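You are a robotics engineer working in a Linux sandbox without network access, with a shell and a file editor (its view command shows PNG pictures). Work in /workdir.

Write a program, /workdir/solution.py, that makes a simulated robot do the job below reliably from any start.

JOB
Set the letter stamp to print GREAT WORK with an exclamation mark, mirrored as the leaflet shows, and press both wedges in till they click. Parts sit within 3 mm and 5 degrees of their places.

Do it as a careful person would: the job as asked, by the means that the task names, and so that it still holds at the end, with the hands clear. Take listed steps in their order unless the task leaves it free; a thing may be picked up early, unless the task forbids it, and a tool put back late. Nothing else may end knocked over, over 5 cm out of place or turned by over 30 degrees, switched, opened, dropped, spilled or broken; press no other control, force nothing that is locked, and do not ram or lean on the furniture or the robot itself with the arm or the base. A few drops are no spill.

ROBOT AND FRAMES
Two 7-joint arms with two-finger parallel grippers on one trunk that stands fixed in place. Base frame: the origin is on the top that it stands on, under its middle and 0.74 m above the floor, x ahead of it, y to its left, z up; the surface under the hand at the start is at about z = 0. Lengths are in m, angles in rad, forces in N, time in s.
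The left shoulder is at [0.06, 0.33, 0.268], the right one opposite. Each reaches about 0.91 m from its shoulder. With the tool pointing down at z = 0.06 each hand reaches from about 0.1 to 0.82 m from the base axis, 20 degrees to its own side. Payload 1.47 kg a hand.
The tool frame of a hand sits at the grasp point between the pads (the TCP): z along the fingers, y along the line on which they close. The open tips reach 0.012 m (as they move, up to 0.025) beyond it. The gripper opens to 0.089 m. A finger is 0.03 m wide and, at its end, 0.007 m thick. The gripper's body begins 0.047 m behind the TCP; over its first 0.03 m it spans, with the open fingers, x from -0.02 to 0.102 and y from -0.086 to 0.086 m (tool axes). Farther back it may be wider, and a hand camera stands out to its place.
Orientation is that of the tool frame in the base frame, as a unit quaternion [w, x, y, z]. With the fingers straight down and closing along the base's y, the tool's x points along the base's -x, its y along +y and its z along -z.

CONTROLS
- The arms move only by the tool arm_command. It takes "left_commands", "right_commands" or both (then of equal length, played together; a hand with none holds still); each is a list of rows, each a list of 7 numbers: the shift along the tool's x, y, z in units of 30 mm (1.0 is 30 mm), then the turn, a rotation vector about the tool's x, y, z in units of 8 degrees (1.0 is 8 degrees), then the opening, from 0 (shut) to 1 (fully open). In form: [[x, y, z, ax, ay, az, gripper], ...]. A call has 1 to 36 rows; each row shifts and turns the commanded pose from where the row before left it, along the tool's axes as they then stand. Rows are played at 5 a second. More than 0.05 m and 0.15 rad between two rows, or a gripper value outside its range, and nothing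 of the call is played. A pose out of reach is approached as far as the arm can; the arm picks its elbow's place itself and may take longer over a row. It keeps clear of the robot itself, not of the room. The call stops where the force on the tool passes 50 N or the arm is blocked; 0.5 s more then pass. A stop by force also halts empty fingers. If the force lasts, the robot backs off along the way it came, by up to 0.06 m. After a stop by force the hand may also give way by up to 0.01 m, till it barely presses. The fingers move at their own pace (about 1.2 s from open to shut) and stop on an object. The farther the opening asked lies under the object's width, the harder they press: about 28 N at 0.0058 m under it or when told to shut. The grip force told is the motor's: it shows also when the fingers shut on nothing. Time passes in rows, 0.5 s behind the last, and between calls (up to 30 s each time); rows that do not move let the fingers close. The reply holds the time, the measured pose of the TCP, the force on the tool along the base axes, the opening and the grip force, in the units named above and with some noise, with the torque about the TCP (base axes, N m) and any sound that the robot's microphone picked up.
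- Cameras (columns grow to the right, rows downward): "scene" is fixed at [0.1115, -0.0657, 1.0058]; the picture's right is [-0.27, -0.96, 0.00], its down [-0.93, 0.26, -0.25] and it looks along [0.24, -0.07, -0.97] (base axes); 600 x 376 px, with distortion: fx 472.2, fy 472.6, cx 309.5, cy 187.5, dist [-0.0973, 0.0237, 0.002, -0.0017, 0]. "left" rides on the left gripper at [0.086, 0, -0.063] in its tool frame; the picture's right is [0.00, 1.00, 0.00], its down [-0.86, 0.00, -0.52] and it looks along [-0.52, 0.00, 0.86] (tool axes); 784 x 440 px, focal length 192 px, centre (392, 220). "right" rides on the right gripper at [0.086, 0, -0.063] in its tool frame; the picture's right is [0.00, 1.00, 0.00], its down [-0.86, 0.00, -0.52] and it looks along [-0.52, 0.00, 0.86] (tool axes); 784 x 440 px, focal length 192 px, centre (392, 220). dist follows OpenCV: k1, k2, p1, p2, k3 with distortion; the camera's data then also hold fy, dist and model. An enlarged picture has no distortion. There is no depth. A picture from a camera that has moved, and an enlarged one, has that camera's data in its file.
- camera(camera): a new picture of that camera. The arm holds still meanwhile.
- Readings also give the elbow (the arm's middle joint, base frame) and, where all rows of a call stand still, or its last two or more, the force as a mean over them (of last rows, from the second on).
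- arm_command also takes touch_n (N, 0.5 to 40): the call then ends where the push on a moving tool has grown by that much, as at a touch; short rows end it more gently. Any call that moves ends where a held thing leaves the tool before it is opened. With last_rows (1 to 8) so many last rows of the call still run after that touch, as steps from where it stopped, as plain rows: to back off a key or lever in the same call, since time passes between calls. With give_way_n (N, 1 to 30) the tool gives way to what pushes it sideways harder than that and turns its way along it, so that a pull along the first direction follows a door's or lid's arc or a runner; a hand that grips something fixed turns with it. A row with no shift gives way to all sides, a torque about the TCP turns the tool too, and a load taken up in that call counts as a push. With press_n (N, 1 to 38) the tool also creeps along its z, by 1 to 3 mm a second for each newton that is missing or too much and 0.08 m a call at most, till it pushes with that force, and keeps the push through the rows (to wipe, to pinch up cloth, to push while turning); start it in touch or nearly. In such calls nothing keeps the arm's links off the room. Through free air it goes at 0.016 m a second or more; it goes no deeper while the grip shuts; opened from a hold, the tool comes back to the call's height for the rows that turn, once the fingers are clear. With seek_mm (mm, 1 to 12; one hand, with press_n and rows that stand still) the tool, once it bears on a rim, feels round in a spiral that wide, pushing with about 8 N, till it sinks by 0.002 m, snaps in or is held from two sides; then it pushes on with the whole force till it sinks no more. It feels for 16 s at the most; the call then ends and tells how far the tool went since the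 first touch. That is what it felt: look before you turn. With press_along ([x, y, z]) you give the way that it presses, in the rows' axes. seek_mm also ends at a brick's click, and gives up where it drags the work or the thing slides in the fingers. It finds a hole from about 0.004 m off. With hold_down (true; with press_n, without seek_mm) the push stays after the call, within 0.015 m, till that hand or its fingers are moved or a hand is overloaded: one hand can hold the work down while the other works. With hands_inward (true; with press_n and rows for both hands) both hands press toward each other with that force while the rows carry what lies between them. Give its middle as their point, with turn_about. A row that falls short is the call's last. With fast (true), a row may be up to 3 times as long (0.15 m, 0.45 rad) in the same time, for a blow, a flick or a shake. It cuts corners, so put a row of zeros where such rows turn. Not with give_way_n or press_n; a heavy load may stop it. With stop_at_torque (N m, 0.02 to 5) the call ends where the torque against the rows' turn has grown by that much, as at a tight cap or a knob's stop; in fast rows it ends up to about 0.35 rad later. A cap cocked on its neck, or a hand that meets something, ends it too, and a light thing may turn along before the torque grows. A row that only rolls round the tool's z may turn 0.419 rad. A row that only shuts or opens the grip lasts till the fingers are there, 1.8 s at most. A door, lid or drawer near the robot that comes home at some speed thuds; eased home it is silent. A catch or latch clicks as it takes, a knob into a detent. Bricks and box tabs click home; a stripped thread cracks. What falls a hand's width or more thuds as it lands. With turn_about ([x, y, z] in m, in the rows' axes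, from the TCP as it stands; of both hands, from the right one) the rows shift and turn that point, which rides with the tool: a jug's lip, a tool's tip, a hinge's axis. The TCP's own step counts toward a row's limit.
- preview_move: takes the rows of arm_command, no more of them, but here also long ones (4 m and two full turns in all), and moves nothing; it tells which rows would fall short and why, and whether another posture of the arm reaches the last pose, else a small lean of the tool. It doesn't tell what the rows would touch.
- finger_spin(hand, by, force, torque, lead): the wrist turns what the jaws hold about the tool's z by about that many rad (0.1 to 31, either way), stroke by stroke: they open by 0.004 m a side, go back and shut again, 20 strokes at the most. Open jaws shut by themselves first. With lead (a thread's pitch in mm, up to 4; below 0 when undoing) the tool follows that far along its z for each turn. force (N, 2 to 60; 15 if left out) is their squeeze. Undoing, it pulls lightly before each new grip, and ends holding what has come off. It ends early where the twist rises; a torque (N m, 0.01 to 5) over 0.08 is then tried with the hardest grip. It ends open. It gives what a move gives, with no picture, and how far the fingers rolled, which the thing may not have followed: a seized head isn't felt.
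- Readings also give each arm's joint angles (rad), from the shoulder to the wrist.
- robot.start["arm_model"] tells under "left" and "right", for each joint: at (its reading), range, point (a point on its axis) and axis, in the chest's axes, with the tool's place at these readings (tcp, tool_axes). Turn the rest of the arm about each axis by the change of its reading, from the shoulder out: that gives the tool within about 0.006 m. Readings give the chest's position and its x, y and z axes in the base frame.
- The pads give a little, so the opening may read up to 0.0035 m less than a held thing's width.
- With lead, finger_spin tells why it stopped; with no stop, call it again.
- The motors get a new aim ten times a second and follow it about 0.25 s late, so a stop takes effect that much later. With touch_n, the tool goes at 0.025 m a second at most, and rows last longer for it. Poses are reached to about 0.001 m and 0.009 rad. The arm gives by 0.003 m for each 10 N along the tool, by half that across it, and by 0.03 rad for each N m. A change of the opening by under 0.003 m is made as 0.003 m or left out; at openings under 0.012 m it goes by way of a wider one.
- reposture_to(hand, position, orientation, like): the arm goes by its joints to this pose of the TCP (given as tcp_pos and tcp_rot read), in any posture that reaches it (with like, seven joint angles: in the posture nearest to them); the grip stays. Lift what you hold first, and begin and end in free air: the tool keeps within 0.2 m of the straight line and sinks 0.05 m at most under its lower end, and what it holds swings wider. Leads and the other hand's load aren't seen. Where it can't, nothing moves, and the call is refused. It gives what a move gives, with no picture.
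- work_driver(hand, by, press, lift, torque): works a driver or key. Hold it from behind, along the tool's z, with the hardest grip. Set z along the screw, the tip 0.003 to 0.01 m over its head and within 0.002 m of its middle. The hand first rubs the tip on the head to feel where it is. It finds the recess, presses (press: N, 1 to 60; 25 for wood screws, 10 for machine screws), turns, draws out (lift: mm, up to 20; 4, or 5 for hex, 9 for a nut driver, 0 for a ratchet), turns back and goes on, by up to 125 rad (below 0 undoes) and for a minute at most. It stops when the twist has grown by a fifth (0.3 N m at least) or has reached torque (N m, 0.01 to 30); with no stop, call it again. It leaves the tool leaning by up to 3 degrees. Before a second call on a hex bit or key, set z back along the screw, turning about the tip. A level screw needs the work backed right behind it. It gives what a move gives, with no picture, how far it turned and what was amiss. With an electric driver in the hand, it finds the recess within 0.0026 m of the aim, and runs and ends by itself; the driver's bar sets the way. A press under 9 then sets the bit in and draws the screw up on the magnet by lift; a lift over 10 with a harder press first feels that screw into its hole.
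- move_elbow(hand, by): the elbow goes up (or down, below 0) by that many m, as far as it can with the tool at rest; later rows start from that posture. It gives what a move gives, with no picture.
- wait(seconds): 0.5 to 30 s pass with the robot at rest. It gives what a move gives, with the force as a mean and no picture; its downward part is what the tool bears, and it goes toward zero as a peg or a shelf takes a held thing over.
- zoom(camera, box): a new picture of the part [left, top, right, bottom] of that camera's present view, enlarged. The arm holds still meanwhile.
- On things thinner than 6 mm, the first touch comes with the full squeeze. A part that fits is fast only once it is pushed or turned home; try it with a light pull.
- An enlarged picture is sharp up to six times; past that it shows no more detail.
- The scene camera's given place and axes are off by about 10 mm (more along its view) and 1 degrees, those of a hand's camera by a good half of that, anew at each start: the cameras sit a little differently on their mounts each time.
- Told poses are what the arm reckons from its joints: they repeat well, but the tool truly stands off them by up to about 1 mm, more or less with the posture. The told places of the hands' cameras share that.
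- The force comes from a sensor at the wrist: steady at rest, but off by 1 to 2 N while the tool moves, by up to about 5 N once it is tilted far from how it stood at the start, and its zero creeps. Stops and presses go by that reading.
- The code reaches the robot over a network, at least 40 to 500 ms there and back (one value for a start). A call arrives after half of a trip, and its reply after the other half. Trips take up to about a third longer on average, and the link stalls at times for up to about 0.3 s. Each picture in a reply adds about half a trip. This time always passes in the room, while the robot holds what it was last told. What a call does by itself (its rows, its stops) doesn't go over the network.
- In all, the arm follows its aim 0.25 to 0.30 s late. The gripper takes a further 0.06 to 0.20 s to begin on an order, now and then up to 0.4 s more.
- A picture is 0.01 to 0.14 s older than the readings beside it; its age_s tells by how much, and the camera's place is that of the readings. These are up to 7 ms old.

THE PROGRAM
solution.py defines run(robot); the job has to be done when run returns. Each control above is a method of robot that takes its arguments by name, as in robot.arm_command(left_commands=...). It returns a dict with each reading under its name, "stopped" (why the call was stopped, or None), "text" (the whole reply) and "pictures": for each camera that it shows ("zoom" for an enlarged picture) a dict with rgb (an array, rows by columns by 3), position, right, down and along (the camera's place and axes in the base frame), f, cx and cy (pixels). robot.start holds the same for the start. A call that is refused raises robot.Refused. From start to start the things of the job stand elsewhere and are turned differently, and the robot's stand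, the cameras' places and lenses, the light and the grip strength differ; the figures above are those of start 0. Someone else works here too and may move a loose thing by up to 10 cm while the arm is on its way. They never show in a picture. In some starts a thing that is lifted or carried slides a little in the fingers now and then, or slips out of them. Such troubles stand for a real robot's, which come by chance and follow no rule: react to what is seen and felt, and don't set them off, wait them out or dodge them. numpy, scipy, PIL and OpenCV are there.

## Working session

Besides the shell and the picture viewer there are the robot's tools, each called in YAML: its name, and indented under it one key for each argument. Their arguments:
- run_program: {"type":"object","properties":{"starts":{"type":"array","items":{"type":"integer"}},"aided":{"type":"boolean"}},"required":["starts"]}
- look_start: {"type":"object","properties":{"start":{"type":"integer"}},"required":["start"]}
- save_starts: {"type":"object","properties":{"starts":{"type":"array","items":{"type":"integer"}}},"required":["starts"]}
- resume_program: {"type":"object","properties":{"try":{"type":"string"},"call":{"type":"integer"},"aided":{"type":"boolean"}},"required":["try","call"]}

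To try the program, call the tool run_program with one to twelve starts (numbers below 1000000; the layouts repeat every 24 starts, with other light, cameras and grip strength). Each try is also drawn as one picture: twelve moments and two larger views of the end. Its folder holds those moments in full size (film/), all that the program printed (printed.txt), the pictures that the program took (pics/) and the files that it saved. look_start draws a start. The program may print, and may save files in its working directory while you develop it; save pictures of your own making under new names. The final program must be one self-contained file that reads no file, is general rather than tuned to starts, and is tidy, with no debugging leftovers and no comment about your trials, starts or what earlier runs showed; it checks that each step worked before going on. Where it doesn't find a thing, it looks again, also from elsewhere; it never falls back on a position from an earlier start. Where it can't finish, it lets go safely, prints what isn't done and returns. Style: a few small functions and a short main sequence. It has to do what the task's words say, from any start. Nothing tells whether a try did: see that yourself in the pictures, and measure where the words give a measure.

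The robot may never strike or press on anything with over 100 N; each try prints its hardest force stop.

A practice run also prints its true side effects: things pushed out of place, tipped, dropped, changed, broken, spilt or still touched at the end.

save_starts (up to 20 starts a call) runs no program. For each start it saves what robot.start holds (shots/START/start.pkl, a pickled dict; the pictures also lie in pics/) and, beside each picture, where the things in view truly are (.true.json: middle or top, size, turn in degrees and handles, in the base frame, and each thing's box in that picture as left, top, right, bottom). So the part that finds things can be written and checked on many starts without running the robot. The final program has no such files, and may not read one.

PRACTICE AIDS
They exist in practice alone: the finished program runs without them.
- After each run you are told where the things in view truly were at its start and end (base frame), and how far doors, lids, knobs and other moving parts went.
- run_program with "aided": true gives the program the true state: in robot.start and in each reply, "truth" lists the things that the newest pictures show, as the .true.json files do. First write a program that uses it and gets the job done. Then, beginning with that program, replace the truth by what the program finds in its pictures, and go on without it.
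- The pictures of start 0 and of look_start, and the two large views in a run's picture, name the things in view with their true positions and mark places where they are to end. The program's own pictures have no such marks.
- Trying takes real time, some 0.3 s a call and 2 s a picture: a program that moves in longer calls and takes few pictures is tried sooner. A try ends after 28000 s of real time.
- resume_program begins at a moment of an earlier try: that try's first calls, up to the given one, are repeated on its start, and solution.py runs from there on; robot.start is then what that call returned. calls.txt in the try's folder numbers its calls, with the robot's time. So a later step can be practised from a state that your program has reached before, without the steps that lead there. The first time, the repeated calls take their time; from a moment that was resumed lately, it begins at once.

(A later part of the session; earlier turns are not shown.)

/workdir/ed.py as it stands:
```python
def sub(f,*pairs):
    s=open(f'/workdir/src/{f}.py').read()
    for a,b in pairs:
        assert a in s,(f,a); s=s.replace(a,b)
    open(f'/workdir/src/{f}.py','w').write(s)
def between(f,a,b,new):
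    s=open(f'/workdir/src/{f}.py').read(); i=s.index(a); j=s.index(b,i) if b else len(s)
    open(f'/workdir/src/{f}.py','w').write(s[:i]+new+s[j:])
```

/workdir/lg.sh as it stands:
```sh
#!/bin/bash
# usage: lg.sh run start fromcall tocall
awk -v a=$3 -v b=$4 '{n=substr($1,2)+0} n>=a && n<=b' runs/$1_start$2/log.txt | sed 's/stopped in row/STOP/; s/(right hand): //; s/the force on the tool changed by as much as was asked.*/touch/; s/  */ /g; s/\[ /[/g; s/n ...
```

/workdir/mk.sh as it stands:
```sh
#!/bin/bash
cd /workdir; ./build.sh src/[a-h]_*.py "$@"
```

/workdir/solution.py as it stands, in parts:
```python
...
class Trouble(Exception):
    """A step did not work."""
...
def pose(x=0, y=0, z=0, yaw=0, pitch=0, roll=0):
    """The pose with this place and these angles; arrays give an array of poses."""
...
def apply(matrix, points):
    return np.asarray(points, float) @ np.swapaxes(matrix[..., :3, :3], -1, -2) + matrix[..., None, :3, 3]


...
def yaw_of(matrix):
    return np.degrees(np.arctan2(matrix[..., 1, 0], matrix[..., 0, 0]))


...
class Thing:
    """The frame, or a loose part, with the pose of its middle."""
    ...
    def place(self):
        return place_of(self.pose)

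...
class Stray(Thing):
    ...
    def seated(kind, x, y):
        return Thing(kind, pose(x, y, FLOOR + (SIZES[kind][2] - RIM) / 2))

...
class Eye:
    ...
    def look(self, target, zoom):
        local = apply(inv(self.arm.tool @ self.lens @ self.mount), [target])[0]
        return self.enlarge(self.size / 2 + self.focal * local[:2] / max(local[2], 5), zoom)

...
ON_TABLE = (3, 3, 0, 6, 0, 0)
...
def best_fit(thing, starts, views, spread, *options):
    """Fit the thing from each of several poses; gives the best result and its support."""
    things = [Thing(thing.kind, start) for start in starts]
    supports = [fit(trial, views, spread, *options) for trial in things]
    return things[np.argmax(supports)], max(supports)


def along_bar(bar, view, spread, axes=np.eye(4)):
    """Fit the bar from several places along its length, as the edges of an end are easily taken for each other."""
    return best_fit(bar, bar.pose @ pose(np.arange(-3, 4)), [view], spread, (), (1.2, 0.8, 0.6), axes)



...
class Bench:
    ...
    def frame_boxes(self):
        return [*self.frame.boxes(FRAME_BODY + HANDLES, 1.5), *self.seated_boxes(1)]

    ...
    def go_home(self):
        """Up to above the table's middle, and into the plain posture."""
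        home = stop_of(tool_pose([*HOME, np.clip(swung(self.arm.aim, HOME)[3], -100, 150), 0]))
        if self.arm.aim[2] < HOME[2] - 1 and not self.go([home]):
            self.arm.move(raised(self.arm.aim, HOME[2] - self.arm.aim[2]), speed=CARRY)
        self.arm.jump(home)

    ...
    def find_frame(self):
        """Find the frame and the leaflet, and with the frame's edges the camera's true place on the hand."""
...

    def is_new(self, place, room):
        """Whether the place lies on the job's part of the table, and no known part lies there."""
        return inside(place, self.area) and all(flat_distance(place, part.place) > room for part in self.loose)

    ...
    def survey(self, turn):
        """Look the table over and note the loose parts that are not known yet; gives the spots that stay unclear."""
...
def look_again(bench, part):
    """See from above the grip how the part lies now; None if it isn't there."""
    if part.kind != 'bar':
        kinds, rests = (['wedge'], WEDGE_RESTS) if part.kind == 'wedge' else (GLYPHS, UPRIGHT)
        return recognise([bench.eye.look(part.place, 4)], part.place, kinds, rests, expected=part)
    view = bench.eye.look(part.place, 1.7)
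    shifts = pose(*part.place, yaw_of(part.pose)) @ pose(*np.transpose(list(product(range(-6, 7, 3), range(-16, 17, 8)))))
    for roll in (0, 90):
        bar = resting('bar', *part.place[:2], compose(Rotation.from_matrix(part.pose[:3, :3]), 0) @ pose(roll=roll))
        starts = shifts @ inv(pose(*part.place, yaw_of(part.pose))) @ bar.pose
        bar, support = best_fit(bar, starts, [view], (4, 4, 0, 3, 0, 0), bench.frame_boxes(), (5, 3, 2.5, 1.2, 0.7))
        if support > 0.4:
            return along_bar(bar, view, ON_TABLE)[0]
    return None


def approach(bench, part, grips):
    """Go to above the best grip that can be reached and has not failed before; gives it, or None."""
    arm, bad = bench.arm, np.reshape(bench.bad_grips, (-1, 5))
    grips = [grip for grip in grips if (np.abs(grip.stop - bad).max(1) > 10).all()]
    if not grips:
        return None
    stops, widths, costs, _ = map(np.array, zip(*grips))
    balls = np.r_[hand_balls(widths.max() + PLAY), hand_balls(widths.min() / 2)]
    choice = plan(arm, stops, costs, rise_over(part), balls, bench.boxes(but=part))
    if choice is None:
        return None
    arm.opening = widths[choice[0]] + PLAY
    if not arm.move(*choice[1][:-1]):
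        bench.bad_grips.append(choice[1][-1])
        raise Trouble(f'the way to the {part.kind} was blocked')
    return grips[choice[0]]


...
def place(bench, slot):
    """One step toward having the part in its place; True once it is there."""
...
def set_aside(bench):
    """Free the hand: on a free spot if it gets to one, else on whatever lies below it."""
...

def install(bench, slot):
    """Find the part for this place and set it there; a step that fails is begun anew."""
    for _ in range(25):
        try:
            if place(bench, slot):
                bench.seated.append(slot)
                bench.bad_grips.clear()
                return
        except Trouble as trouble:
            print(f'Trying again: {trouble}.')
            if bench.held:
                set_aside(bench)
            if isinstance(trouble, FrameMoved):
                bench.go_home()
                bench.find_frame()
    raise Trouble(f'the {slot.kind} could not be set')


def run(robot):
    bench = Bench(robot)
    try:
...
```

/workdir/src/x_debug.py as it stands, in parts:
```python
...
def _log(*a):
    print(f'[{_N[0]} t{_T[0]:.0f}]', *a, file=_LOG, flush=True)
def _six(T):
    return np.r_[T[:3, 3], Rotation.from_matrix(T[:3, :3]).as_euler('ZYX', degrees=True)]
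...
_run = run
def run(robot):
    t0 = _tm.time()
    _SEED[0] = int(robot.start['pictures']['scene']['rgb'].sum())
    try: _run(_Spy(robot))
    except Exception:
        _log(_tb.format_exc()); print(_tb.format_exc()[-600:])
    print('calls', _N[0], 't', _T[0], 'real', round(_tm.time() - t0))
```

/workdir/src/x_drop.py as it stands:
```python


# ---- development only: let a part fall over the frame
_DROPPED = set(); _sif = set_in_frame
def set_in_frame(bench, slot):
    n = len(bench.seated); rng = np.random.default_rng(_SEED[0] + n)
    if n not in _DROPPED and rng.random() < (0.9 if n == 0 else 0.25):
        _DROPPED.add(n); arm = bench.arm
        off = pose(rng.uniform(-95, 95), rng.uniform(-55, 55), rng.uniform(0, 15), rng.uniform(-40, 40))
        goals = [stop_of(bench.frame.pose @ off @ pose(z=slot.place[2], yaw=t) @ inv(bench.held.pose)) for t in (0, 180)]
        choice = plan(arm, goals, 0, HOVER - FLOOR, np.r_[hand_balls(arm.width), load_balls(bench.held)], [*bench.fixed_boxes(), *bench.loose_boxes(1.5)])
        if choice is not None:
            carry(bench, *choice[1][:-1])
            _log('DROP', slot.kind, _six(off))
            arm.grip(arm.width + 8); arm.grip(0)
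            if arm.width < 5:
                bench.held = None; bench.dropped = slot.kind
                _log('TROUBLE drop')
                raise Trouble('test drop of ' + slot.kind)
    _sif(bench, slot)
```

```bash
cd /workdir && python3 - <<'E'
from ed import *
between('h_handle',"    view = bench.eye.look(part.place, 1.7)\n",'def approach',
'''    view = bench.eye.look(part.place, 1.7)
    shifts = apply(pose(yaw=yaw_of(part.pose)), list(product(range(-6, 7, 3), range(-24, 25, 8), [0])))
    bar, support = best_fit(part, pose(*shifts.T) @ part.pose, [view], (4, 4, 0, 3, 0, 0), bench.frame_boxes(),
                            (5, 3, 2.5, 1.2, 0.7))
    return along_bar(bar, view, ON_TABLE)[0] if support > 0.3 else None


''')
between('h_handle','def install(bench, slot):','def run(robot):',
'''def install(bench, slot):
    """Find the part for this place and set it there.  A step that fails is begun anew, at times from a new survey."""
    for attempt in range(1, 32):
        try:
            if attempt % 8 == 0:
                bench.start_over()
            if place(bench, slot):
                bench.seated.append(slot)
                bench.bad_grips.clear()
                return
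        except Trouble as trouble:
            print(f'Trying again: {trouble}.')
            if bench.held:
                set_aside(bench)
            if isinstance(trouble, FrameMoved):
                bench.start_over()
    raise Trouble(f'the {slot.kind} could not be set')


''')
sub('g_bench',('''    def is_new(self''','''    def start_over(self):
        """Forget the loose parts, and find the frame anew."""
        self.go_home()
        self.find_frame()
        self.loose, self.dropped, self.bad_grips = [], None, []

    def is_new(self'''))
open('src/x_shift.py','w').write('''

# ---- development only: pretend that the frame was moved
_SHIFTED = set(); _sif2 = set_in_frame
def set_in_frame(bench, slot):
    n = len(bench.seated)
    if n in (0, 4, 11) and n not in _SHIFTED:
        _SHIFTED.add(n); rng = np.random.default_rng(_SEED[0] + n)
        off = pose(rng.uniform(-50, 50), rng.uniform(-40, 0), 0, rng.uniform(-10, 10))
        _log('SHIFT', _six(off)); bench.frame = Thing('frame', bench.frame.pose @ off)
    _sif2(bench, slot)
''')
E
python3 mock.py 3; ./mk.sh src/x_debug.py src/x_shift.py src/x_drop.py; sed -i 's/(0.9 if n == 0 else 0.25)/(0.0 if n == 0 else 0.2)/' solution.py
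```

```text
3 missing [] bar-0 G-0 R-0 E+12 >[ 393. -114.]+12 E+0 A-0 T+0 W-0 O-0 R-0 K+12 >[ 393. -174.]+12 K+0 !+0 wedge+22 >[159.  44.]-68 wedge-0 wedge-68 >[ 390. -219.]+22 wedge-0 bad 0 t 490 cpu 8
1512 solution.py
```

run_program:
  starts: [26,31]
  aided: true

```text
start 26: the program ran to its end; ended at 1366 s after 849 calls; force stops 0; side effects: none; picture: runs/015_start26/film.png
truly, at the start (base frame, m): line bar middle [0.416, 0.081, 0.007], turned 57.0 degrees; letter g block middle [0.272, -0.377, 0.014], turned -154.0 degrees; letter r block middle [0.241, -0.198, 0.014], turned 31.0 degrees; letter e block middle [0.337, -0.324, 0.014], turned -48.0 degrees; letter a block middle [0.235, -0.309, 0.014], turned 140.0 degrees; letter t block middle [0.285, 0.067, 0.014], turned -72.0 degrees; letter w block middle [0.21, 0.09, 0.014], turned -66.0 degrees; letter o block middle [0.2, 0.15, 0.014], turned -49.0 degrees; letter r block middle [0.12, -0.22, 0.014], turned 141.0 degrees; letter k block middle [0.234, -0.057, 0.014], turned -113.0 degrees; exclamation mark block middle [0.284, -0.259, 0.014], turned -88.0 degrees; locking wedge middle [0.244, -0.147, 0.007], turned -66.0 degrees; locking wedge middle [0.15, -0.123, 0.007], turned 10.0 degrees; letter stamp leaflet middle [0.609, -0.11, 0.133], turned -90.0 degrees; letter frame middle [0.335, -0.11, 0.012], turned -90.0 degrees; wooden grip middle [0.445, 0.305, 0.048], turned -90.0 degrees
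truly, at the end (base frame, m): line bar middle [0.335, -0.11, 0.019], turned -90.0 degrees; letter g block middle [0.355, -0.16, 0.026], turned -90.0 degrees; letter r block middle [0.356, -0.137, 0.026], turned -90.0 degrees; letter e block middle [0.356, -0.117, 0.026], turned -90.0 degrees; letter a block middle [0.356, -0.095, 0.026], turned -90.0 degrees; letter t block middle [0.356, -0.072, 0.026], turned -90.0 degrees; letter w block middle [0.314, -0.158, 0.026], turned -90.0 degrees; letter o block middle [0.314, -0.133, 0.026], turned 90.0 degrees; letter r block middle [0.314, -0.111, 0.026], turned -90.0 degrees; letter k block middle [0.314, -0.089, 0.026], turned -90.0 degrees; exclamation mark block middle [0.314, -0.07, 0.026], turned -90.0 degrees; locking wedge middle [0.355, -0.054, 0.024], turned -90.0 degrees; locking wedge middle [0.314, -0.054, 0.024], turned -90.0 degrees; letter frame middle [0.335, -0.11, 0.012], turned -90.0 degrees; letter stamp leaflet middle [0.609, -0.11, 0.133], turned -90.0 degrees; roller frame middle [0.34, 0.53, 0.068], turned -90.0 degrees
Trying again: the frame is not where it was.
Trying again: test drop of G.
Trying again: the frame is not where it was.
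Trying again: test drop of wedge.
Trying again: the wedge lies otherwise than expected.
Trying again: the frame is not where it was.
Trying again: the wedge lies otherwise than expected.
Trying again: test drop of wedge.
calls 849 t 1366.1 real 4593

start 31: the program ran to its end; ended at 1273 s after 772 calls; force stops 0; side effects: none; picture: runs/015_start31/film.png
truly, at the start (base frame, m): line bar middle [0.315, 0.131, 0.007], turned 146.0 degrees; letter g block middle [0.132, 0.049, 0.014], turned 53.0 degrees; letter r block middle [0.382, -0.053, 0.014], turned -138.0 degrees; letter e block middle [0.541, -0.304, 0.014], turned 29.0 degrees; letter a block middle [0.129, 0.099, 0.014], turned 5.0 degrees; letter t block middle [0.199, -0.057, 0.014], turned -144.0 degrees; letter w block middle [0.225, -0.314, 0.014], turned 32.0 degrees; letter o block middle [0.37, 0.017, 0.014], turned 110.0 degrees; letter r block middle [0.043, -0.181, 0.014], turned 27.0 degrees; letter k block middle [0.17, -0.224, 0.014], turned 127.0 degrees; exclamation mark block middle [0.413, -0.109, 0.014], turned -149.0 degrees; locking wedge middle [0.131, -0.139, 0.007], turned -98.0 degrees; locking wedge middle [0.387, -0.236, 0.007], turned 117.0 degrees; letter stamp leaflet middle [0.56, -0.038, 0.133], turned -90.0 degrees; letter frame middle [0.285, -0.06, 0.012], turned -90.0 degrees; wooden grip middle [0.395, 0.355, 0.048], turned -90.0 degrees
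truly, at the end (base frame, m): line bar middle [0.285, -0.059, 0.019], turned -90.0 degrees; letter g block middle [0.306, -0.111, 0.026], turned -90.0 degrees; letter r block middle [0.306, -0.088, 0.026], turned -90.0 degrees; letter e block middle [0.306, -0.068, 0.026], turned -90.0 degrees; letter a block middle [0.306, -0.046, 0.026], turned -90.0 degrees; letter t block middle [0.306, -0.022, 0.026], turned -91.0 degrees; letter w block middle [0.264, -0.109, 0.026], turned -90.0 degrees; letter o block middle [0.264, -0.083, 0.026], turned 90.0 degrees; letter r block middle [0.264, -0.061, 0.026], turned -90.0 degrees; letter k block middle [0.264, -0.039, 0.026], turned -90.0 degrees; exclamation mark block middle [0.265, -0.021, 0.026], turned -91.0 degrees; locking wedge middle [0.306, -0.004, 0.024], turned 90.0 degrees; locking wedge middle [0.265, -0.004, 0.024], turned 89.0 degrees; letter frame middle [0.285, -0.06, 0.012], turned -90.0 degrees; letter stamp leaflet middle [0.56, -0.038, 0.133], turned -90.0 degrees; roller frame middle [0.29, 0.58, 0.068], turned -90.0 degrees
Trying again: the frame is not where it was.
Trying again: the fingers did not get hold of the E.
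Trying again: test drop of E.
Trying again: the frame is not where it was.
Trying again: test drop of R.
Trying again: test drop of wedge.
Trying again: the frame is not where it was.
Trying again: the wedge lies otherwise than expected.
calls 772 t 1272.8 real 3310
```

```bash
cd /workdir; for s in 26 31; do echo == $s; grep -E "SHIFT|DROP|FALLEN|TROUBLE|heard|best_fit frame.*q0\.[0-3]" runs/015_start$s/log.txt | grep -v TEXT | sed 's/  */ /g; s/\[ /[/g; s/array//g; s/np.float64//' | cut -c1-190; done
```

```text
== 26
[63 t111] SHIFT [18.42 -30.38 0. -2.99 0. 0. ]
[66 t116] best_fit frame 1 [304. -128.75 10.89 -92.76 0. 0. ] moved [0.23 -0.33 0. 0.3 0. 0. ] q0.06 TRUE letter frame [335. -110. 12.] yaw -90.0 tilt 0
[66 t116] TROUBLE in set_in_frame the frame is not where it was
[172 t285] DROP G [-2.78 -3.06 1.04 -31.53 0. 0. ]
[174 t288] TROUBLE drop
[186 t306] FALLEN 0.2s 4 ('Stray', 'G', ([318.15, -112.59, 12.5 , 0. , 0. , 0. ]), (37.56614761362198)) TRUE line bar [335. -110. 19.] yaw -90.0 tilt 0
[214 t350] FALLEN 3.5s 4 ('Thing', 'G', ([469.06, -107.32, 12.5 , 65.75, 0. , 0. ]), '') TRUE letter g block [469. -107. 14.] yaw 65.0 tilt 0
[326 t522] SHIFT [-26.6 -30.52 0. 6.35 0. 0. ]
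[329 t529] best_fit frame 1 [303.67 -84.15 10.86 -83.6 0. 0. ] moved [-0.13 -0.74 -0.02 0.13 0. 0. ] q0.05 TRUE letter frame [335. -110. 12.] yaw -90.0 tilt 0
[329 t529] TROUBLE in set_in_frame the frame is not where it was
[584 t925] DROP wedge [-72.83 -42.41 13.99 16.19 0. 0. ]
[586 t928] TROUBLE drop
[598 t942] FALLEN 3.1s 4 ('Thing', 'wedge', ([261.31, -69.49, 6.7 , -113.04, 90. , 0. ]), '') TRUE locking wedge [262. -69. 7.] yaw -23.0 tilt 90
[604 t957] TROUBLE in pick the wedge lies otherwise than expected
[604 t957] TROUBLE in fetch the wedge lies otherwise than expected
[630 t1006] SHIFT [-45.87 -35.33 0. -7.71 0. 0. ]
[633 t1012] best_fit frame 1 [299.58 -64.76 10.63 -97.62 0. 0. ] moved [0. 0.02 0. 0.07 0. 0. ] q0.03 TRUE letter frame [335. -110. 12.] yaw -90.0 tilt 0
[633 t1012] TROUBLE in set_in_frame the frame is not where it was
[704 t1124] arm_ 2 [355.5 -44.2 59.7 -90.08 -0.32] w0.0 F [-5.7 -8.3 28.1] M [-0.52 0.47 -0.01] heard: snap
[711 t1133] TROUBLE in pick the wedge lies otherwise than expected
[711 t1133] TROUBLE in fetch the wedge lies otherwise than expected
[759 t1218] DROP wedge [1.73 -43.41 12.57 0.53 0. 0. ]
[761 t1221] TROUBLE drop
[773 t1236] FALLEN 2.9s 4 ('Stray', 'wedge', ([182.88, -109.74, 11.7 , 0. , 0. , 0. ]), (23.442307692307693)) TRUE locking wedge [169. -110. 7.] yaw 70.0 tilt 90
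[785 t1259] FALLEN 3.1s 4 ('Thing', 'wedge', ([168.76, -110.07, 6.7 , 70.41, -90. , 0. ]), '') TRUE locking wedge [169. -110. 7.] yaw 70.0 tilt 90
[845 t1361] arm_ 3 [313.7 -44.4 59.9 -90.16 -0.32] w0.0 F [-5.4 -7.3 22.4] M [-0.37 0.4 -0.02] heard: snap
== 31
[51 t96] SHIFT [-4.22 -21.15 0. 5.9 0. 0. ]
[54 t100] best_fit frame 1 [264.58 -55.93 11.22 -84.4 0. 0. ] moved [-0.17 0.28 0.02 -0.17 0. 0. ] q0.07 TRUE letter frame [285. -60. 12.] yaw -90.0 tilt 0
[54 t100] TROUBLE in set_in_frame the frame is not where it was
[178 t299] TROUBLE in take the fingers did not get hold of the E
[178 t299] TROUBLE in pick the fingers did not get hold of the E
[211 t363] DROP E [-84.28 20.65 8.09 -21.15 0. 0. ]
[213 t366] TROUBLE drop
[225 t384] FALLEN 3.7s 4 ('Thing', 'E', ([375.17, 95.57, 9.2 , -168.91, 90. , 0. ]), '') TRUE letter e block [374. 97. 10.] yaw 10.0 tilt 90
[275 t471] SHIFT [36.83 -30.46 0. -1.62 0. 0. ]
[278 t475] best_fit frame 1 [254.47 -97.87 10.78 -91.72 0. 0. ] moved [0.33 -0.25 -0.03 0.04 0. 0. ] q0.11 TRUE letter frame [285. -60. 12.] yaw -90.0 tilt 0
[278 t475] TROUBLE in set_in_frame the frame is not where it was
[458 t769] DROP R [-42.93 -5.75 4.51 11.14 0. 0. ]
[460 t772] TROUBLE drop
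[472 t787] FALLEN 0.2s 4 ('Stray', 'R', ([278.2 , -13.72, 12.5 , 0. , 0. , 0. ]), (41.78914049184319)) TRUE letter r block [279. -14. 40.] yaw -81.0 tilt 0
[500 t834] FALLEN 2.8s 4 ('Thing', 'R', ([211.53, 61.35, 12.5 , -89.74, 0. , 0. ]), '') TRUE letter r block [211. 62. 14.] yaw -89.0 tilt 0
[612 t1007] DROP wedge [32.43 27.19 2.43 36.2 0. 0. ]
[614 t1010] TROUBLE drop
[626 t1030] FALLEN 0.1s 4 None 
[657 t1082] SHIFT [-38.74 -13.17 0. 4.94 0. 0. ]
[660 t1088] best_fit frame 1 [272.79 -22.05 11.25 -85.18 0. 0. ] moved [0. 0.27 0. -0.02 0. 0. ] q0.10 TRUE letter frame [285. -60. 12.] yaw -90.0 tilt 0
[660 t1088] TROUBLE in set_in_frame the frame is not where it was
[719 t1186] arm_ 2 [306.5 6. 59.1 -90.32 -0.65] w0.0 F [-6.3 -8.5 26. ] M [-0.49 0.25 -0.06] heard: snap
[726 t1199] TROUBLE in pick the wedge lies otherwise than expected
[726 t1199] TROUBLE in fetch the wedge lies otherwise than expected
[768 t1267] arm_ 2 [266.6 6.5 59.2 -90. -0.57] w0.0 F [-4.6 -7.7 26.2] M [-0.47 0.21 0. ] heard: snap
```

```bash
cd /workdir && for p in "26 wedge.lies" "31 wedge.lies" "31 fingers.did"; do set -- $p; for n in $(grep -n "TROUBLE in pick the $2" runs/015_start$1/log.txt | cut -d: -f1); do echo "-- $p"; sed -n "$((n-12)),$((n))p" runs/015_start$1/log.txt | sed 's/  */ /g; s/\[ /[/g; s/array//g' | cut -c1-180; done; done
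```

```text
-- 26 wedge.lies
[598 t942] stray_middle [289.95 -29.09 20. ] -> [261.75 -69.25 9.87]
[598 t942] recognise [261.75 -69.25 9.87] ('wedge', ([261.31, -69.49, 6.7 , -113.04, 90. , 0. ])) TRUE locking wedge [262. -69. 7.] yaw -23.0 tilt 90
[598 t942] FALLEN 3.1s 4 ('Thing', 'wedge', ([261.31, -69.49, 6.7 , -113.04, 90. , 0. ]), '') TRUE locking wedge [262. -69. 7.] yaw -23.0 tilt 90
[599 t942] plan 1 0.0s [320. -150. 280. 150. -0.] [291.92 -68.03]
[600 t948] arm_ 7 [320.4 -151. 280.4 149.98 0.16] w0.0 F [1. 0.7 0.2] M [-0.09 0.16 0. ] 
[601 t949] repo 0 {'hand': 'right'} [320.2 -149.6 280.4 150.09 0.05] w0.0 F [1. 0.7 0.1] M [-0.08 0.15 0. ] 
[601 t949] >> pick wedge
[601 t949] >> fetch wedge
[601 t949] >> pick wedge
[602 t949] plan 36 0.3s [256.09 -81.76 30.71 -113.04 22. ] [298.7 -127.25]
[603 t957] arm_ 33 [255.9 -82.2 80.8 -113.1 21.97] w36.9 F [1.1 0.1 -0.2] M [0.01 0.13 0.06] 
[604 t957] recognise [261.31 -69.49 6.7 ] ('wedge', ([261.28, -71.02, 6.7 , 157.46, 90. , 0. ])) TRUE locking wedge [262. -69. 7.] yaw -23.0 tilt 90
[604 t957] TROUBLE in pick the wedge lies otherwise than expected
-- 26 wedge.lies
[704 t1124] TEXT "t_joint angles: [0.742, 0.115, 0.028, 2.454, -0.012, 0.576, 2.353]\nright_elbow: [0.122, -0.271, 0.5532]\nright joints allow a turn about the tool's z of: [0.698,
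[705 t1126] arm_ 7 [354.3 -45. 110.6 -90. 0.16] w0.0 F [1.5 0.3 0.2] M [-0.02 0.22 0.01] 
[705 t1126] >> install wedge
[706 t1126] plan 1 0.0s [320. -150. 280. -99.36 -0. ] [343.49 -79.42]
[707 t1129] arm_ 7 [319.3 -151.3 279.3 -99.41 0.07] w0.0 F [1.5 0.4 0.2] M [-0.04 0.22 0. ] 
[708 t1130] repo 0 {'hand': 'right'} [320.3 -149.8 280.8 -99.33 -0.01] w0.0 F [1.8 0.4 0.2] M [-0.05 0.27 0. ] 
[708 t1130] >> pick wedge
[708 t1130] >> fetch wedge
[708 t1130] >> pick wedge
[709 t1130] plan 36 0.3s [149.48 -123.53 26.9 -79.41 -0. ] [263.16 -141.18]
[710 t1133] arm_ 9 [150.1 -123.7 76.6 -79.29 -0. ] w36.9 F [2. 0.2 0. ] M [-0.02 0.3 0. ] 
[711 t1133] recognise [149.48 -123.53 6.7 ] ('wedge', ([150.04, -124.54, 6.7 , -169.59, 90. , 0. ])) TRUE locking wedge [150. -123. 7.] yaw 10.0 tilt 90
[711 t1133] TROUBLE in pick the wedge lies otherwise than expected
-- 31 wedge.lies
[719 t1186] TEXT "ce: 22.2\nright_joint angles: [0.986, 0.134, -0.047, 2.429, 0.0, 0.588, 2.517]\nright_elbow: [0.1122, -0.2549, 0.551]\nright joints allow a turn about the tool's 
[720 t1188] arm_ 7 [305.8 5.2 110.6 -90.16 -0.16] w0.0 F [0.2 -0.3 -0.1] M [0.02 0.04 -0.01] 
[720 t1188] >> install wedge
[721 t1188] plan 1 0.0s [320. -150. 280. -100. -0.] [310.73 -46.53]
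[722 t1191] arm_ 7 [319.2 -150. 280.8 -99.82 -0.09] w0.0 F [0.1 -0.2 -0.1] M [0. 0.02 -0.02] 
[723 t1192] repo 0 {'hand': 'right'} [319.9 -149.5 280. -99.65 -0.1 ] w0.0 F [0.2 -0.1 0.2] M [0. 0.03 -0.01] 
[723 t1192] >> pick wedge
[723 t1192] >> fetch wedge
[723 t1192] >> pick wedge
[724 t1192] plan 36 0.2s [381.93 -225.73 30.71 116.55 22. ] [340.64 -175.24]
[725 t1199] arm_ 30 [381.5 -225.7 80.7 116.74 21.7 ] w36.7 F [-0.1 -0.5 0.4] M [0.05 -0.03 -0.03] 
[726 t1199] recognise [387.89 -237.65 6.7 ] ('wedge', ([386.82, -236.27, 6.7 , -63.39, 90. , 0. ])) TRUE locking wedge [387. -236. 7.] yaw 117.0 tilt 90
[726 t1199] TROUBLE in pick the wedge lies otherwise than expected
-- 31 fingers.did
[170 t282] repo 0 {'hand': 'right'} [319.5 -149.9 279.4 79.61 0.01] w32.1 F [0.1 -0.3 0.2] M [0.05 0.01 -0.01] 
[170 t282] >> pick E
[171 t282] plan 2 0.1s [534.21 -308.64 40.6 -150.38 -0. ] [391.4 -202.88]
[172 t290] arm_ 30 [534.9 -308.1 90.6 -150.68 0.22] w36.7 F [0. -0.3 0.3] M [0.03 -0.01 0. ] 
[173 t290] recognise [540.12 -305.28 12.5 ] ('E', ([539.41, -306.04, 12.5 , 29.37, 0. , 0. ])) TRUE letter e block [541. -304. 14.] yaw 29.0 tilt 0
[173 t290] >> take E
[174 t292] arm_ 1 [534. -309.4 73.1 -150.57 0.08] w36.7 F [0.5 -0.6 0.4] M [0.08 0.06 -0.02] 
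[175 t294] arm_ 7 {'touch_n': 8} [533.2 -309.4 40.3 -150.57 0.08] w36.7 F [0. -0.4 0.4] M [0.06 0.01 -0.01] 
[176 t296] arm_ 2 [533.4 -309.4 40.5 -150.57 0.08] w0.0 F [0.1 -0.5 0.5] M [0.06 0.01 -0.01] 
[177 t298] arm_ 2 [533.4 -309.4 40.5 -150.57 0.08] w36.7 F [0.2 -0.4 0.4] M [0.06 0.03 -0.01] 
[178 t299] arm_ 3 [532.9 -309.5 90.5 -150.57 0.08] w36.7 F [0. -0.2 -0.1] M [0.02 0.01 -0.01] 
[178 t299] TROUBLE in take the fingers did not get hold of the E
[178 t299] TROUBLE in pick the fingers did not get hold of the E
```

```bash
cd /workdir && ./lg.sh 015 31 179 205 170 | grep -E "recognise" | head; for d in runs/01[2-5]_start*; do grep -A1 ">> is_in_place wedge" $d/log.txt | grep -o "q0.[0-9]* TRUE locking.*" | sed 's/  */ /g' | awk -v d=$d '{print $1,$NF}' | tr '\n' ' '; done; echo; awk 'length>120 {print FILENAME": "FNR": "length}' src/[a-h]_*.py
```

```text
[184 t308] recognise [609.94 -291.19 15. ] ('E', ([619.9 , -293.39, 12.5 , 25.33, 0. , 0. ])) TRUE letter e block [621. -292. 14.] yaw 25.0 tilt 0
[188 t317] recognise [619.9 -293.39 12.5 ] ('E', ([621.51, -292.59, 12.5 , 26.08, 0. , 0. ])) TRUE letter e block [621. -292. 14.] yaw 25.0 tilt 0
[205 t349] recognise [450.03 -328.55 12.5 ] ('E', ([449.41, -330.64, 12.5 , 59.53, 0. , 0. ])) TRUE letter e block [450. -329. 14.] yaw 60.0 tilt 0
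q0.55 0 q0.55 0 q0.43 0 q0.53 0 q0.50 0 q0.45 0 q0.52 0 q0.55 0 q0.50 0 q0.60 0 q0.49 0 q0.45 0 q0.55 0 q0.61 0 q0.57 0 q0.65 0 q0.55 0 q0.68 0 q0.49 0 q0.66 0 q0.45 0 q0.50 0 q0.45 0 q0.55 0 q0.50 0 q0.58 0 q0.45 0 
src/b_kit.py: 67: 122
src/f_plan.py: 109: 125
src/g_bench.py: 126: 123
```

```bash
cd /workdir && cat src/g_bench.py src/h_handle.py
```

```text
# --------------------------------------------------------------------------------------- the bench

OUTLOOKS = [(330, -180, 0, -28), (250, -190, 170, -22), (320, -40, 90, -25), (330, -310, -90, -25)]
FRAME_SPREAD = (1.5, 1.5, 0.3, 0.7, 0, 0)
TABLE = np.array([(-45, -800), (900, 400)])
RIGHT, LEFT, BACK = 358, 390, 380                 # how far the job's part of the table reaches from the frame


class Bench:
    """What is known of the table: the frame and the parts set in it, the leaflet and the loose parts."""

    def __init__(self, robot):
        self.arm = Arm(robot)
        self.eye = Eye(self.arm)
        self.frame = self.leaflet = self.held = self.dropped = None
        self.area, self.loose, self.wanted, self.seated, self.bad_grips = TABLE, [], assembly(), [], []

    def fixed_boxes(self):
        """The robot, the leaflet, the wall, and the end of the table where other work stands."""
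        back, left = self.area[1]
        wall, other_work = (pose(back + 50), (50, 2000, 2000), 0), (pose(580, left + 400), (400, 400, 140), 0)
        return [*ROBOT, leaflet_box(self.leaflet, 7), wall, other_work]

    def seated_boxes(self, padding):
        return [part.moved(self.frame.pose).box(padding) for part in self.seated]

    def loose_boxes(self, padding, but=None):
        return [part.box(padding) for part in self.loose if part is not but]

    def frame_boxes(self):
        return [*self.frame.boxes(FRAME_BODY + HANDLES, 1.5), *self.seated_boxes(1)]

    def boxes(self, but=None):
        return [*self.fixed_boxes(), *self.loose_boxes(1.5, but), *self.frame_boxes()]

    def coloured_boxes(self):
        """All that is known and could be taken for a block or a wedge."""
        return [leaflet_box(self.leaflet, 2), *self.frame.boxes(HANDLES, 1.5), *self.seated_boxes(1.5)[1:],
                *(part.box(2) for part in self.loose if part.kind != 'bar')]

    def missing(self):
        return list((Counter(slot.kind for slot in self.wanted) - Counter(part.kind for part in self.loose)).elements())

    def go(self, stops):
        """Take the empty hand to the first of the stops that it can reach."""
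        choice = plan(self.arm, stops, 10 * np.arange(len(stops)), 0, hand_balls(self.arm.opening), self.boxes())
        return choice is not None and self.arm.move(*choice[1])

    def go_home(self):
        """Up to above the table's middle, and into the plain posture."""
        home = stop_of(tool_pose([*HOME, np.clip(swung(self.arm.aim, HOME)[3], -100, 150), 0]))
        if self.arm.aim[2] < HOME[2] - 1 and not self.go([home]):
            self.arm.move(raised(self.arm.aim, HOME[2] - self.arm.aim[2]), speed=CARRY)
        self.arm.jump(home)

    def outlooks(self, turn):
        """Wide pictures of the table from high above, one side after the other."""
        for x, y, yaw, pitch in OUTLOOKS:
            stop = self.eye.facing(np.array([x, y, 0]), yaw + turn, pitch, 400)
            if self.arm.jump(stop):
                yield self.eye.overlook()

    def views_around(self, target, distance, zoom):
        """Pictures of a place from each side that the hand can get to."""
        for side in (-90, 0, 90, 170):
            if self.go([self.eye.facing(target, side + turn, pitch, distance + back)
                        for back, turn, pitch in product((0, 60), (0, -25, 25), (0, -15, 12, -30))]):
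                yield self.eye.look(target, zoom)

    def find_frame(self):
        """Find the frame and the leaflet, and with the frame's edges the camera's true place on the hand."""
        chance = np.random.default_rng(0)
        for turn in (0, 30, -30):
            far = list(islice(self.outlooks(turn), 2 if turn == 0 else 4))
            self.frame, _ = find_oblong(far, 'frame', self.area, [], 7)
            if self.area is TABLE:
                self.leaflet, _ = find_leaflet(far, self.frame.pose @ pose(0, 185, -RIM / 2))
            views, results = far + list(self.views_around(self.frame.place, 200, 2)), []
            for mount in self.eye.mount @ pose(*chance.normal(size=(6, 6)) * np.c_[[5, 5, 9, 0.5, 0.5, 0.5]]):
                frame = self.frame.moved(np.eye(4))
                for view in views:
                    view.camera = view.told @ mount
                support = fit(frame, views, (10, 10, 0.5, 2, 0, 0, 7, 7, 12, 0.6, 0.6, 0.6), self.seated_boxes(3),
                              (20, 14, 10, 6, 4, 2.5, 2.5, 2.5, 1.5, 1.5, 1, 0.7))
                results.append((support, frame, inv(views[0].told) @ views[0].camera))
            support, frame, mount = max(results, key=itemgetter(0))
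            self.go_home()
            if support > 0.47:
                self.frame, self.eye.mount = frame, mount
                return
        raise Trouble('the frame was not found')

    def start_over(self):
        """Forget the loose parts, and find the frame anew."""
        self.go_home()
        self.find_frame()
        self.loose, self.dropped, self.bad_grips = [], None, []

    def is_new(self, place, room):
        """Whether the place lies on the job's part of the table, and no known part lies there."""
        return inside(place, self.area) and all(flat_distance(place, part.place) > room for part in self.loose)

    def identify(self, spot):
        """Look closely at a coloured spot: the wedge or upright block that lies there, or None."""
        view = self.eye.look(spot, 6)
        is_red = sample(tints(view), view.project(spot)[None, None])[0, 0, 0] > 0.5
        return recognise([view], spot, *((['wedge'], WEDGE_RESTS) if is_red else (GLYPHS, UPRIGHT)))

    def survey(self, turn):
        """Look the table over and note the loose parts that are not known yet; gives the spots that stay unclear."""
        views, unclear = [], []
        self.go_home()
        for view in self.outlooks(turn):
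            views.append(view)
            for spot in coloured_spots(view, [*self.coloured_boxes(), self.frame.box(2)]):
                if set(self.missing()) - {'bar'} and self.is_new(spot, 16) and flat_distance(spot, self.arm.aim) < 480:
                    part = self.identify(spot)
                    self.loose += [part] if part and self.is_new(part.place, 12) else []
                    unclear.append(spot)
            if not self.missing():
                break
        self.leaflet, _ = find_leaflet(views, self.leaflet)
        if 'bar' in self.missing():
            bar, score = find_oblong(views, 'bar', self.area, [*ROBOT, leaflet_box(self.leaflet, 2), self.frame.box(3)], 3)
            self.loose += [bar] * int(score > 0.045 and clearance(load_balls(bar)[:, :3], 0, [self.frame.box()]) > 0)
        return [spot for spot in unclear if self.is_new(spot, 16)]

    def examine(self, place, kind):
        """Look at a place from all sides for a part that has fallen, and note how it lies."""
        kinds, known = [kind, *sorted(set(self.missing()) - {kind, 'bar'})], (self.area, self.coloured_boxes())
        for _ in range(2):
            place = np.array([*place[:2], 20])
            views = list(self.views_around(place, *((220, 1.8) if kind == 'bar' else (190, 2.5))))
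            if len(views) < 2:
                return
            part = fallen_bar(views, *known) if kind == 'bar' else fallen_block(views, place, kinds, *known)
            if not isinstance(part, Stray) or flat_distance(part.place, place) < 60:
                break
            place = part.place
        self.loose += [part] if part else []

    def search(self, kind):
        """Look for the parts of this kind till all are known: where one has just dropped, then everywhere."""
        near, dropped, self.dropped = self.arm.aim, self.dropped, None
        if dropped:
            self.examine(near, dropped)
        for turn in (0, 35, -35):
            if kind not in self.missing():
                return
            self.loose = self.loose if turn == 0 else []
            places = sorted([self.frame.place, *self.survey(turn)], key=lambda place: flat_distance(place, near))
            while places and kind in self.missing():
                self.examine(places[0], kind)
                places = [place for place in places[:8] if flat_distance(place, places[0]) > 40]

    def find(self, kind):
        """The loose part of this kind that is to be taken next: a stray, else the handiest one."""
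        self.search(kind)
        parts = [part for part in self.loose if part.kind == kind]
        if not parts:
            raise Trouble(f'no {kind} was found')
        parts.sort(key=lambda part: flat_distance(part.place, self.frame.place))
        return max(parts, key=lambda part: (isinstance(part, Stray), part.upright))


# ---------------------------------------------------------------------------------------- handling

def look_again(bench, part):
    """See from above the grip how the part lies now; None if it isn't there."""
    if part.kind != 'bar':
        kinds, rests = (['wedge'], WEDGE_RESTS) if part.kind == 'wedge' else (GLYPHS, UPRIGHT)
        return recognise([bench.eye.look(part.place, 4)], part.place, kinds, rests, expected=part)
    view = bench.eye.look(part.place, 1.7)
    shifts = apply(pose(yaw=yaw_of(part.pose)), list(product(range(-6, 7, 3), range(-24, 25, 8), [0])))
    bar, support = best_fit(part, pose(*shifts.T) @ part.pose, [view], (4, 4, 0, 3, 0, 0), bench.frame_boxes(),
                            (5, 3, 2.5, 1.2, 0.7))
    return along_bar(bar, view, ON_TABLE)[0] if support > 0.3 else None


def approach(bench, part, grips):
    """Go to above the best grip that can be reached and has not failed before; gives it, or None."""
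    arm, bad = bench.arm, np.reshape(bench.bad_grips, (-1, 5))
    grips = [grip for grip in grips if (np.abs(grip.stop - bad).max(1) > 10).all()]
    if not grips:
        return None
    stops, widths, costs, _ = map(np.array, zip(*grips))
    balls = np.r_[hand_balls(widths.max() + PLAY), hand_balls(widths.min() / 2)]
    choice = plan(arm, stops, costs, rise_over(part), balls, bench.boxes(but=part))
    if choice is None:
        return None
    arm.opening = widths[choice[0]] + PLAY
    if not arm.move(*choice[1][:-1]):
        bench.bad_grips.append(choice[1][-1])
        raise Trouble(f'the way to the {part.kind} was blocked')
    return grips[choice[0]]


def take(bench, part, stop, widths):
    """Go down to the stop, grip the part, which is between so and so wide, and lift it."""
    arm, opening = bench.arm, bench.arm.opening
    if arm.move(raised(stop, rise_over(part) - 18), speed=CARRY) and arm.move(stop, speed=SLOW, touch_n=8):
        arm.grip(0)
        if widths[0] < arm.width < widths[1]:
            bench.held = part.moved(inv(arm.tool)).squared()
            carry(bench, raised(stop, HOVER))
            return
        arm.grip(opening)
    arm.move(raised(stop, rise_over(part)), speed=CARRY)
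    bench.bad_grips.append(stop)
    raise Trouble(f'the fingers did not get hold of the {part.kind}')


def pick(bench, part, grips):
    """Lift a part off the table with one of the grips, after a close look; False if none can be reached."""
    grip = approach(bench, part, grips)
    if grip is None:
        return False
    seen = look_again(bench, part)
    bench.loose.remove(part)
    if seen is None:
        bench.bad_grips.append(grip.stop)
        raise Trouble(f'the {part.kind} is not where it was')
    seen = seen.turned_like(part.pose)
    distance, angle = apart(part.pose, seen.pose)
    if seen.kind != part.kind or distance > 6 or angle > 8:
        bench.loose.append(seen)
        raise Trouble(f'the {part.kind} lies otherwise than expected')
    take(bench, seen, stop_of(seen.pose @ inv(part.pose) @ tool_pose(grip.stop)), grip.width + np.array([-5.5, 5.5]))
    if part.kind == 'bar' and (bench.arm.width < 15.1) != (grip.width < 15.1):
        bench.held.pose = bench.held.pose @ pose(roll=90)
        raise Trouble('the bar lies on another side than expected')
    return True


def carry(bench, *stops, speed=CARRY, **options):
    """Move with the held part; False if it was stopped by a touch."""
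    width = bench.arm.width
    arrived = bench.arm.move(*stops, speed=speed, **options)
    if not arrived:
        bench.arm.grip(0)
    if bench.arm.width < width / 2:
        bench.dropped, bench.held = bench.held.kind, None
        raise Trouble(f'the {bench.dropped} slipped out')
    return arrived


def check_hold(bench):
    """See how the part sits in the fingers, where it may have slid."""
    held = bench.held
    view = bench.eye.look(apply(bench.arm.tool, [held.place])[0], 1.5 if held.kind == 'bar' else 4)
    slides = [pose(x, 0, z, pitch=turn) for x, z, turn in product((0, -4, 4), (0, 4, 8, -4), (0, -6, 6, -14, 14))]
    for tried in (slides[:1], slides):
        starts = [view.tool @ pose(*held.place) @ slide @ pose(*-held.place) @ held.pose for slide in tried]
        seen, support = best_fit(held, starts, [view], IN_HAND, (), (3, 2, 1.2, 0.7), view.tool)
        if held.kind == 'bar':
            seen, support = along_bar(seen, view, IN_HAND, view.tool)
        if support > 0.6:
            break
    if support > 0.35:
        bench.held = seen.moved(inv(view.tool))


def let_go(bench, play):
    """Open the fingers and lift them off the part; gives the part as it is left."""
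    arm, part = bench.arm, bench.held.moved(bench.arm.tool)
    arm.grip(arm.width + 2 + play)
    bench.held = None
    arm.move(raised(arm.aim, rise_over(part)), speed=CARRY)
    return part


def free_spots(bench):
    """Places on the table with room around them that the hand can reach from any side."""
    spots = np.array(list(product(range(180, 480, 30), np.arange(*bench.area[:, 1] + (90, -50), 30), [15])))
    reach = flat_distance(spots, SHOULDER)
    return spots[(clearance(spots[:, None], 46, bench.boxes()) > 0) & (reach > 340) & (reach < 620)]


def put_down(bench):
    """Stand the held part on a free spot, as upright as the grip allows; gives it as it is left."""
    arm, held, boxes = bench.arm, bench.held, bench.boxes()
    moves = np.array([pose(*spot[:2], 0, yaw) for spot in free_spots(bench) for yaw in range(-180, 180, 30)])
    way = sum(flat_distance(place_of(moves), end) for end in (arm.aim, bench.frame.place))
    goals, costs, spares = [], [], []
    for stance, pitch, height, spare in landings(held):
        tool = tool_pose([0, 0, height + max(0.5 - spare, 0), 0, pitch])
        tool[:2, 3] = -place_of(tool @ held.pose)[:2]
        stops = stop_of(moves @ tool)
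        merit = 60 * stance + 20 * can_go_on(arm, held.moved(tool), moves, boxes) + 30 * min(spare, 0)
        goals += list(stops)
        costs += list(way / 60 + abs(stops[:, 3] - arm.aim[3]) / 90 - merit)
        spares += [max(spare - 0.5, 0)] * len(stops)
    choice = plan(arm, goals, np.array(costs), HOVER + 10, np.r_[hand_balls(arm.width + PLAY), load_balls(held)], boxes)
    if choice is None or not carry(bench, *choice[1][:-1]):
        raise Trouble(f'the {held.kind} could not be taken to a free place')
    goal, spare = choice[1][-1], min(spares[choice[0]], 45)
    carry(bench, raised(goal, 14), speed=2 * SLOW)
    carry(bench, raised(goal, -spare), speed=2 * CREEP, touch_n=4)
    return let_go(bench, PLAY).settled()


def fetch(bench, part):
    """Take a part that lies awkwardly to a free spot, and stand it up if that can be done; False if out of reach."""
    if not isinstance(part, Stray) and pick(bench, part, fetching_grips(part)):
        bench.loose.append(put_down(bench))
        return True
    grip = approach(bench, part, rough_grips(part, yaw_of(bench.frame.pose)))
    if grip:
        bench.loose.remove(part)
        take(bench, part, grip.stop, (8, 42))
        bench.dropped = put_down(bench).kind
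    return grip is not None


def make_room(bench, part):
    """Take away the nearest neighbour of a part that the fingers can't get at."""
    gaps = {other: clearance(load_balls(part)[:, :3], 0, [other.box()]) for other in bench.loose if other is not part}
    if not any(fetch(bench, other) for other in sorted(gaps, key=gaps.get) if gaps[other] < 45):
        bench.loose.remove(part)
        bench.bad_grips.clear()
        raise Trouble(f'the {part.kind} is out of reach')


def check_frame(bench):
    """See where the frame stands now."""
    view = bench.eye.look(bench.frame.place, 1.6)
    hidden = [*bench.seated_boxes(1.5), bench.held.moved(view.tool).box(2)]
    frame, support = best_fit(bench.frame, [bench.frame.pose], [view], FRAME_SPREAD, hidden)
    if support < 0.3:
        raise FrameMoved('the frame is not where it was')
    bench.frame = frame


def stop_at(bench, slot, x, y, z, yaw=0):
    """The stop that holds the part this far off its place in the frame."""
    return stop_of(bench.frame.pose @ slot.pose @ pose(x, y, z, yaw) @ inv(bench.held.pose))


def above_place(bench, slot):
    return (inv(bench.frame.pose @ slot.pose) @ bench.arm.tool @ bench.held.pose)[2, 3]


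def lower_block(bench, slot, attempt):
    """Feel for the rim, move over against the bar, go down into the line and along it to the place.

    Each further attempt goes down farther along the line, in case the block before stands in the way.
    """
    def stops(*path):
        return [stop_at(bench, slot, gap, y * np.sign(slot.place[1]), z + error) for y, z in path]

    room = slot.place[0] + (POCKET[0] - slot.size[0]) / 2
    gap, error, rim = 0 if slot.kind == 'wedge' else -min(2.5 + 4 * attempt, room - 2), 0, RIM - FLOOR
    if not carry(bench, *stops((2, 32), (2, rim + 4)), speed=SLOW, touch_n=6):
        return False
    if not carry(bench, *stops((2, rim - 4)), speed=CREEP, touch_n=4):
        error = above_place(bench, slot) - rim - 0.6
        carry(bench, *stops((2, rim + 1.8), (-1, rim + 1.8)), speed=2 * CREEP)
    carry(bench, *stops((-1, rim - 4), (0, 1.5), (0, 0.8)), speed=2 * CREEP, touch_n=8)
    height = above_place(bench, slot)
    if height - error > (7 if slot.kind == 'wedge' else 3):
        return False
    if gap:
        carry(bench, stop_at(bench, slot, 0, 0, height), speed=CREEP, touch_n=5)
    return True


def lower_bar(bench, slot):
    """Straight down; an end that bears on the rim is felt into its notch."""
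    carry(bench, stop_at(bench, slot, 0, 0, 14), speed=SLOW, touch_n=5)
    carry(bench, stop_at(bench, slot, 0, 0, 0.8), speed=CREEP, touch_n=5)
    for _ in range(3):
        if above_place(bench, slot) < 2.5:
            break
        bench.arm.play([[0] * 7] * 2, press_n=8, seek_mm=3)
        bench.arm.aim = stop_of(bench.arm.tool)
    return above_place(bench, slot) < 2.5


def set_in_frame(bench, slot):
    """Carry the held part to its place, lower it in and let go."""
    arm, held = bench.arm, bench.held
    turns = (0, 180) if held.kind == 'bar' else (0,)
    if held.pose[2, 2] > 0:
        held.pose = held.pose @ pose(roll=180)
    balls, boxes = np.r_[hand_balls(arm.width), load_balls(held)], [*bench.fixed_boxes(), *bench.loose_boxes(1.5)]
    choice = plan(arm, [stop_at(bench, slot, 0, 0, 0, turn) for turn in turns], 0, HOVER - FLOOR, balls, boxes)
    if choice is None or not carry(bench, *choice[1][:-1]):
        raise Trouble(f'the {held.kind} could not be taken to the frame')
    held.pose = held.pose @ pose(yaw=turns[choice[0]])
    for attempt in range(4):
        check_frame(bench)
        check_hold(bench)
        if lower_bar(bench, slot) if held.kind == 'bar' else lower_block(bench, slot, attempt):
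            let_go(bench, 6)
            return
        carry(bench, raised(arm.aim, HOVER - FLOOR - above_place(bench, slot)), speed=SLOW)
    raise Trouble(f'the {held.kind} does not go into its place')


def is_in_place(bench, slot):
    """Whether a picture shows the part within 3 mm and 5 degrees of its place."""
    due = slot.moved(bench.frame.pose)
    view = bench.eye.look(due.place, 1.6 if slot.kind == 'bar' else 4)
    seen, support = best_fit(due, due.pose @ pose(np.array([0, -2, 2])), [view], IN_FRAME)
    distance, angle = apart(due.pose, seen.pose)
    return support > 0.25 and distance < 3 and angle < 5


def press_wedge(bench, slot, clicks):
    """Press on the wedge with the shut fingertips, harder and harder, till one more click has been heard."""
    arm, wedge = bench.arm, slot.moved(bench.frame.pose)
    yaw = arm.aim[3] + wrap(yaw_of(wedge.pose) - arm.aim[3], 180)
    shift = -np.cos(np.radians(yaw - yaw_of(wedge.pose))) * (FINGER / 2 - 4)
    top = grip_stop(wedge, yaw, 0, shift, FLOOR + slot.size[2])
    arm.grip(0)
    arm.move(raised(top, 12), speed=CARRY)
    for depth in (4, 9, 13, 16, 19, 22):
        if not arm.move(raised(top, -depth), speed=2 * CREEP) or arm.clicks > clicks:
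            break
    arm.move(raised(top, HOVER), speed=2 * SLOW)
    return arm.clicks > clicks


def place(bench, slot):
    """One step toward having the part in its place; True once it is there."""
    part = bench.find(slot.kind)
    bench.go_home()
    if isinstance(part, Stray) or not pick(bench, part, setting_grips(part)):
        if not fetch(bench, part):
            make_room(bench, part)
        return False
    set_in_frame(bench, slot)
    if not is_in_place(bench, slot):
        raise Trouble(f'the {slot.kind} does not sit in its place')
    return True


def set_aside(bench):
    """Free the hand: on a free spot if it gets to one, else on whatever lies below it."""
    try:
        bench.loose.append(put_down(bench))
    except Trouble:
        if bench.held:
            bench.arm.move(raised(bench.arm.aim, TIPS - bench.arm.aim[2]), speed=SLOW, touch_n=4)
            let_go(bench, PLAY)


def install(bench, slot):
    """Find the part for this place and set it there.  A step that fails is begun anew, at times from a new survey."""
    for attempt in range(1, 32):
        try:
            if attempt % 8 == 0:
                bench.start_over()
            if place(bench, slot):
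                bench.seated.append(slot)
                bench.bad_grips.clear()
                return
        except Trouble as trouble:
            print(f'Trying again: {trouble}.')
            if bench.held:
                set_aside(bench)
            if isinstance(trouble, FrameMoved):
                bench.start_over()
    raise Trouble(f'the {slot.kind} could not be set')


def run(robot):
    bench = Bench(robot)
    try:
        park_left_arm(robot)
        bench.arm.move(raised(bench.arm.aim, max(360 - bench.arm.aim[2], 0)))
        bench.find_frame()
        bench.area = np.array([(TABLE[0, 0], bench.frame.place[1] - RIGHT), bench.frame.place[:2] + (BACK, LEFT)])
        while bench.wanted:
            slot, clicks = bench.wanted[0], bench.arm.clicks
            install(bench, slot)
            if slot.kind == 'wedge' and not any(press_wedge(bench, slot, clicks) for _ in range(3)):
                print('Not done: a wedge is in its place but did not click.')
            bench.wanted.remove(slot)
    except (Trouble, robot.Refused) as trouble:
        print(f'Stopped: {trouble}. Not set: {", ".join(slot.kind for slot in bench.wanted)}.')
        if bench.held:
            set_aside(bench)
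    bench.go_home()
```

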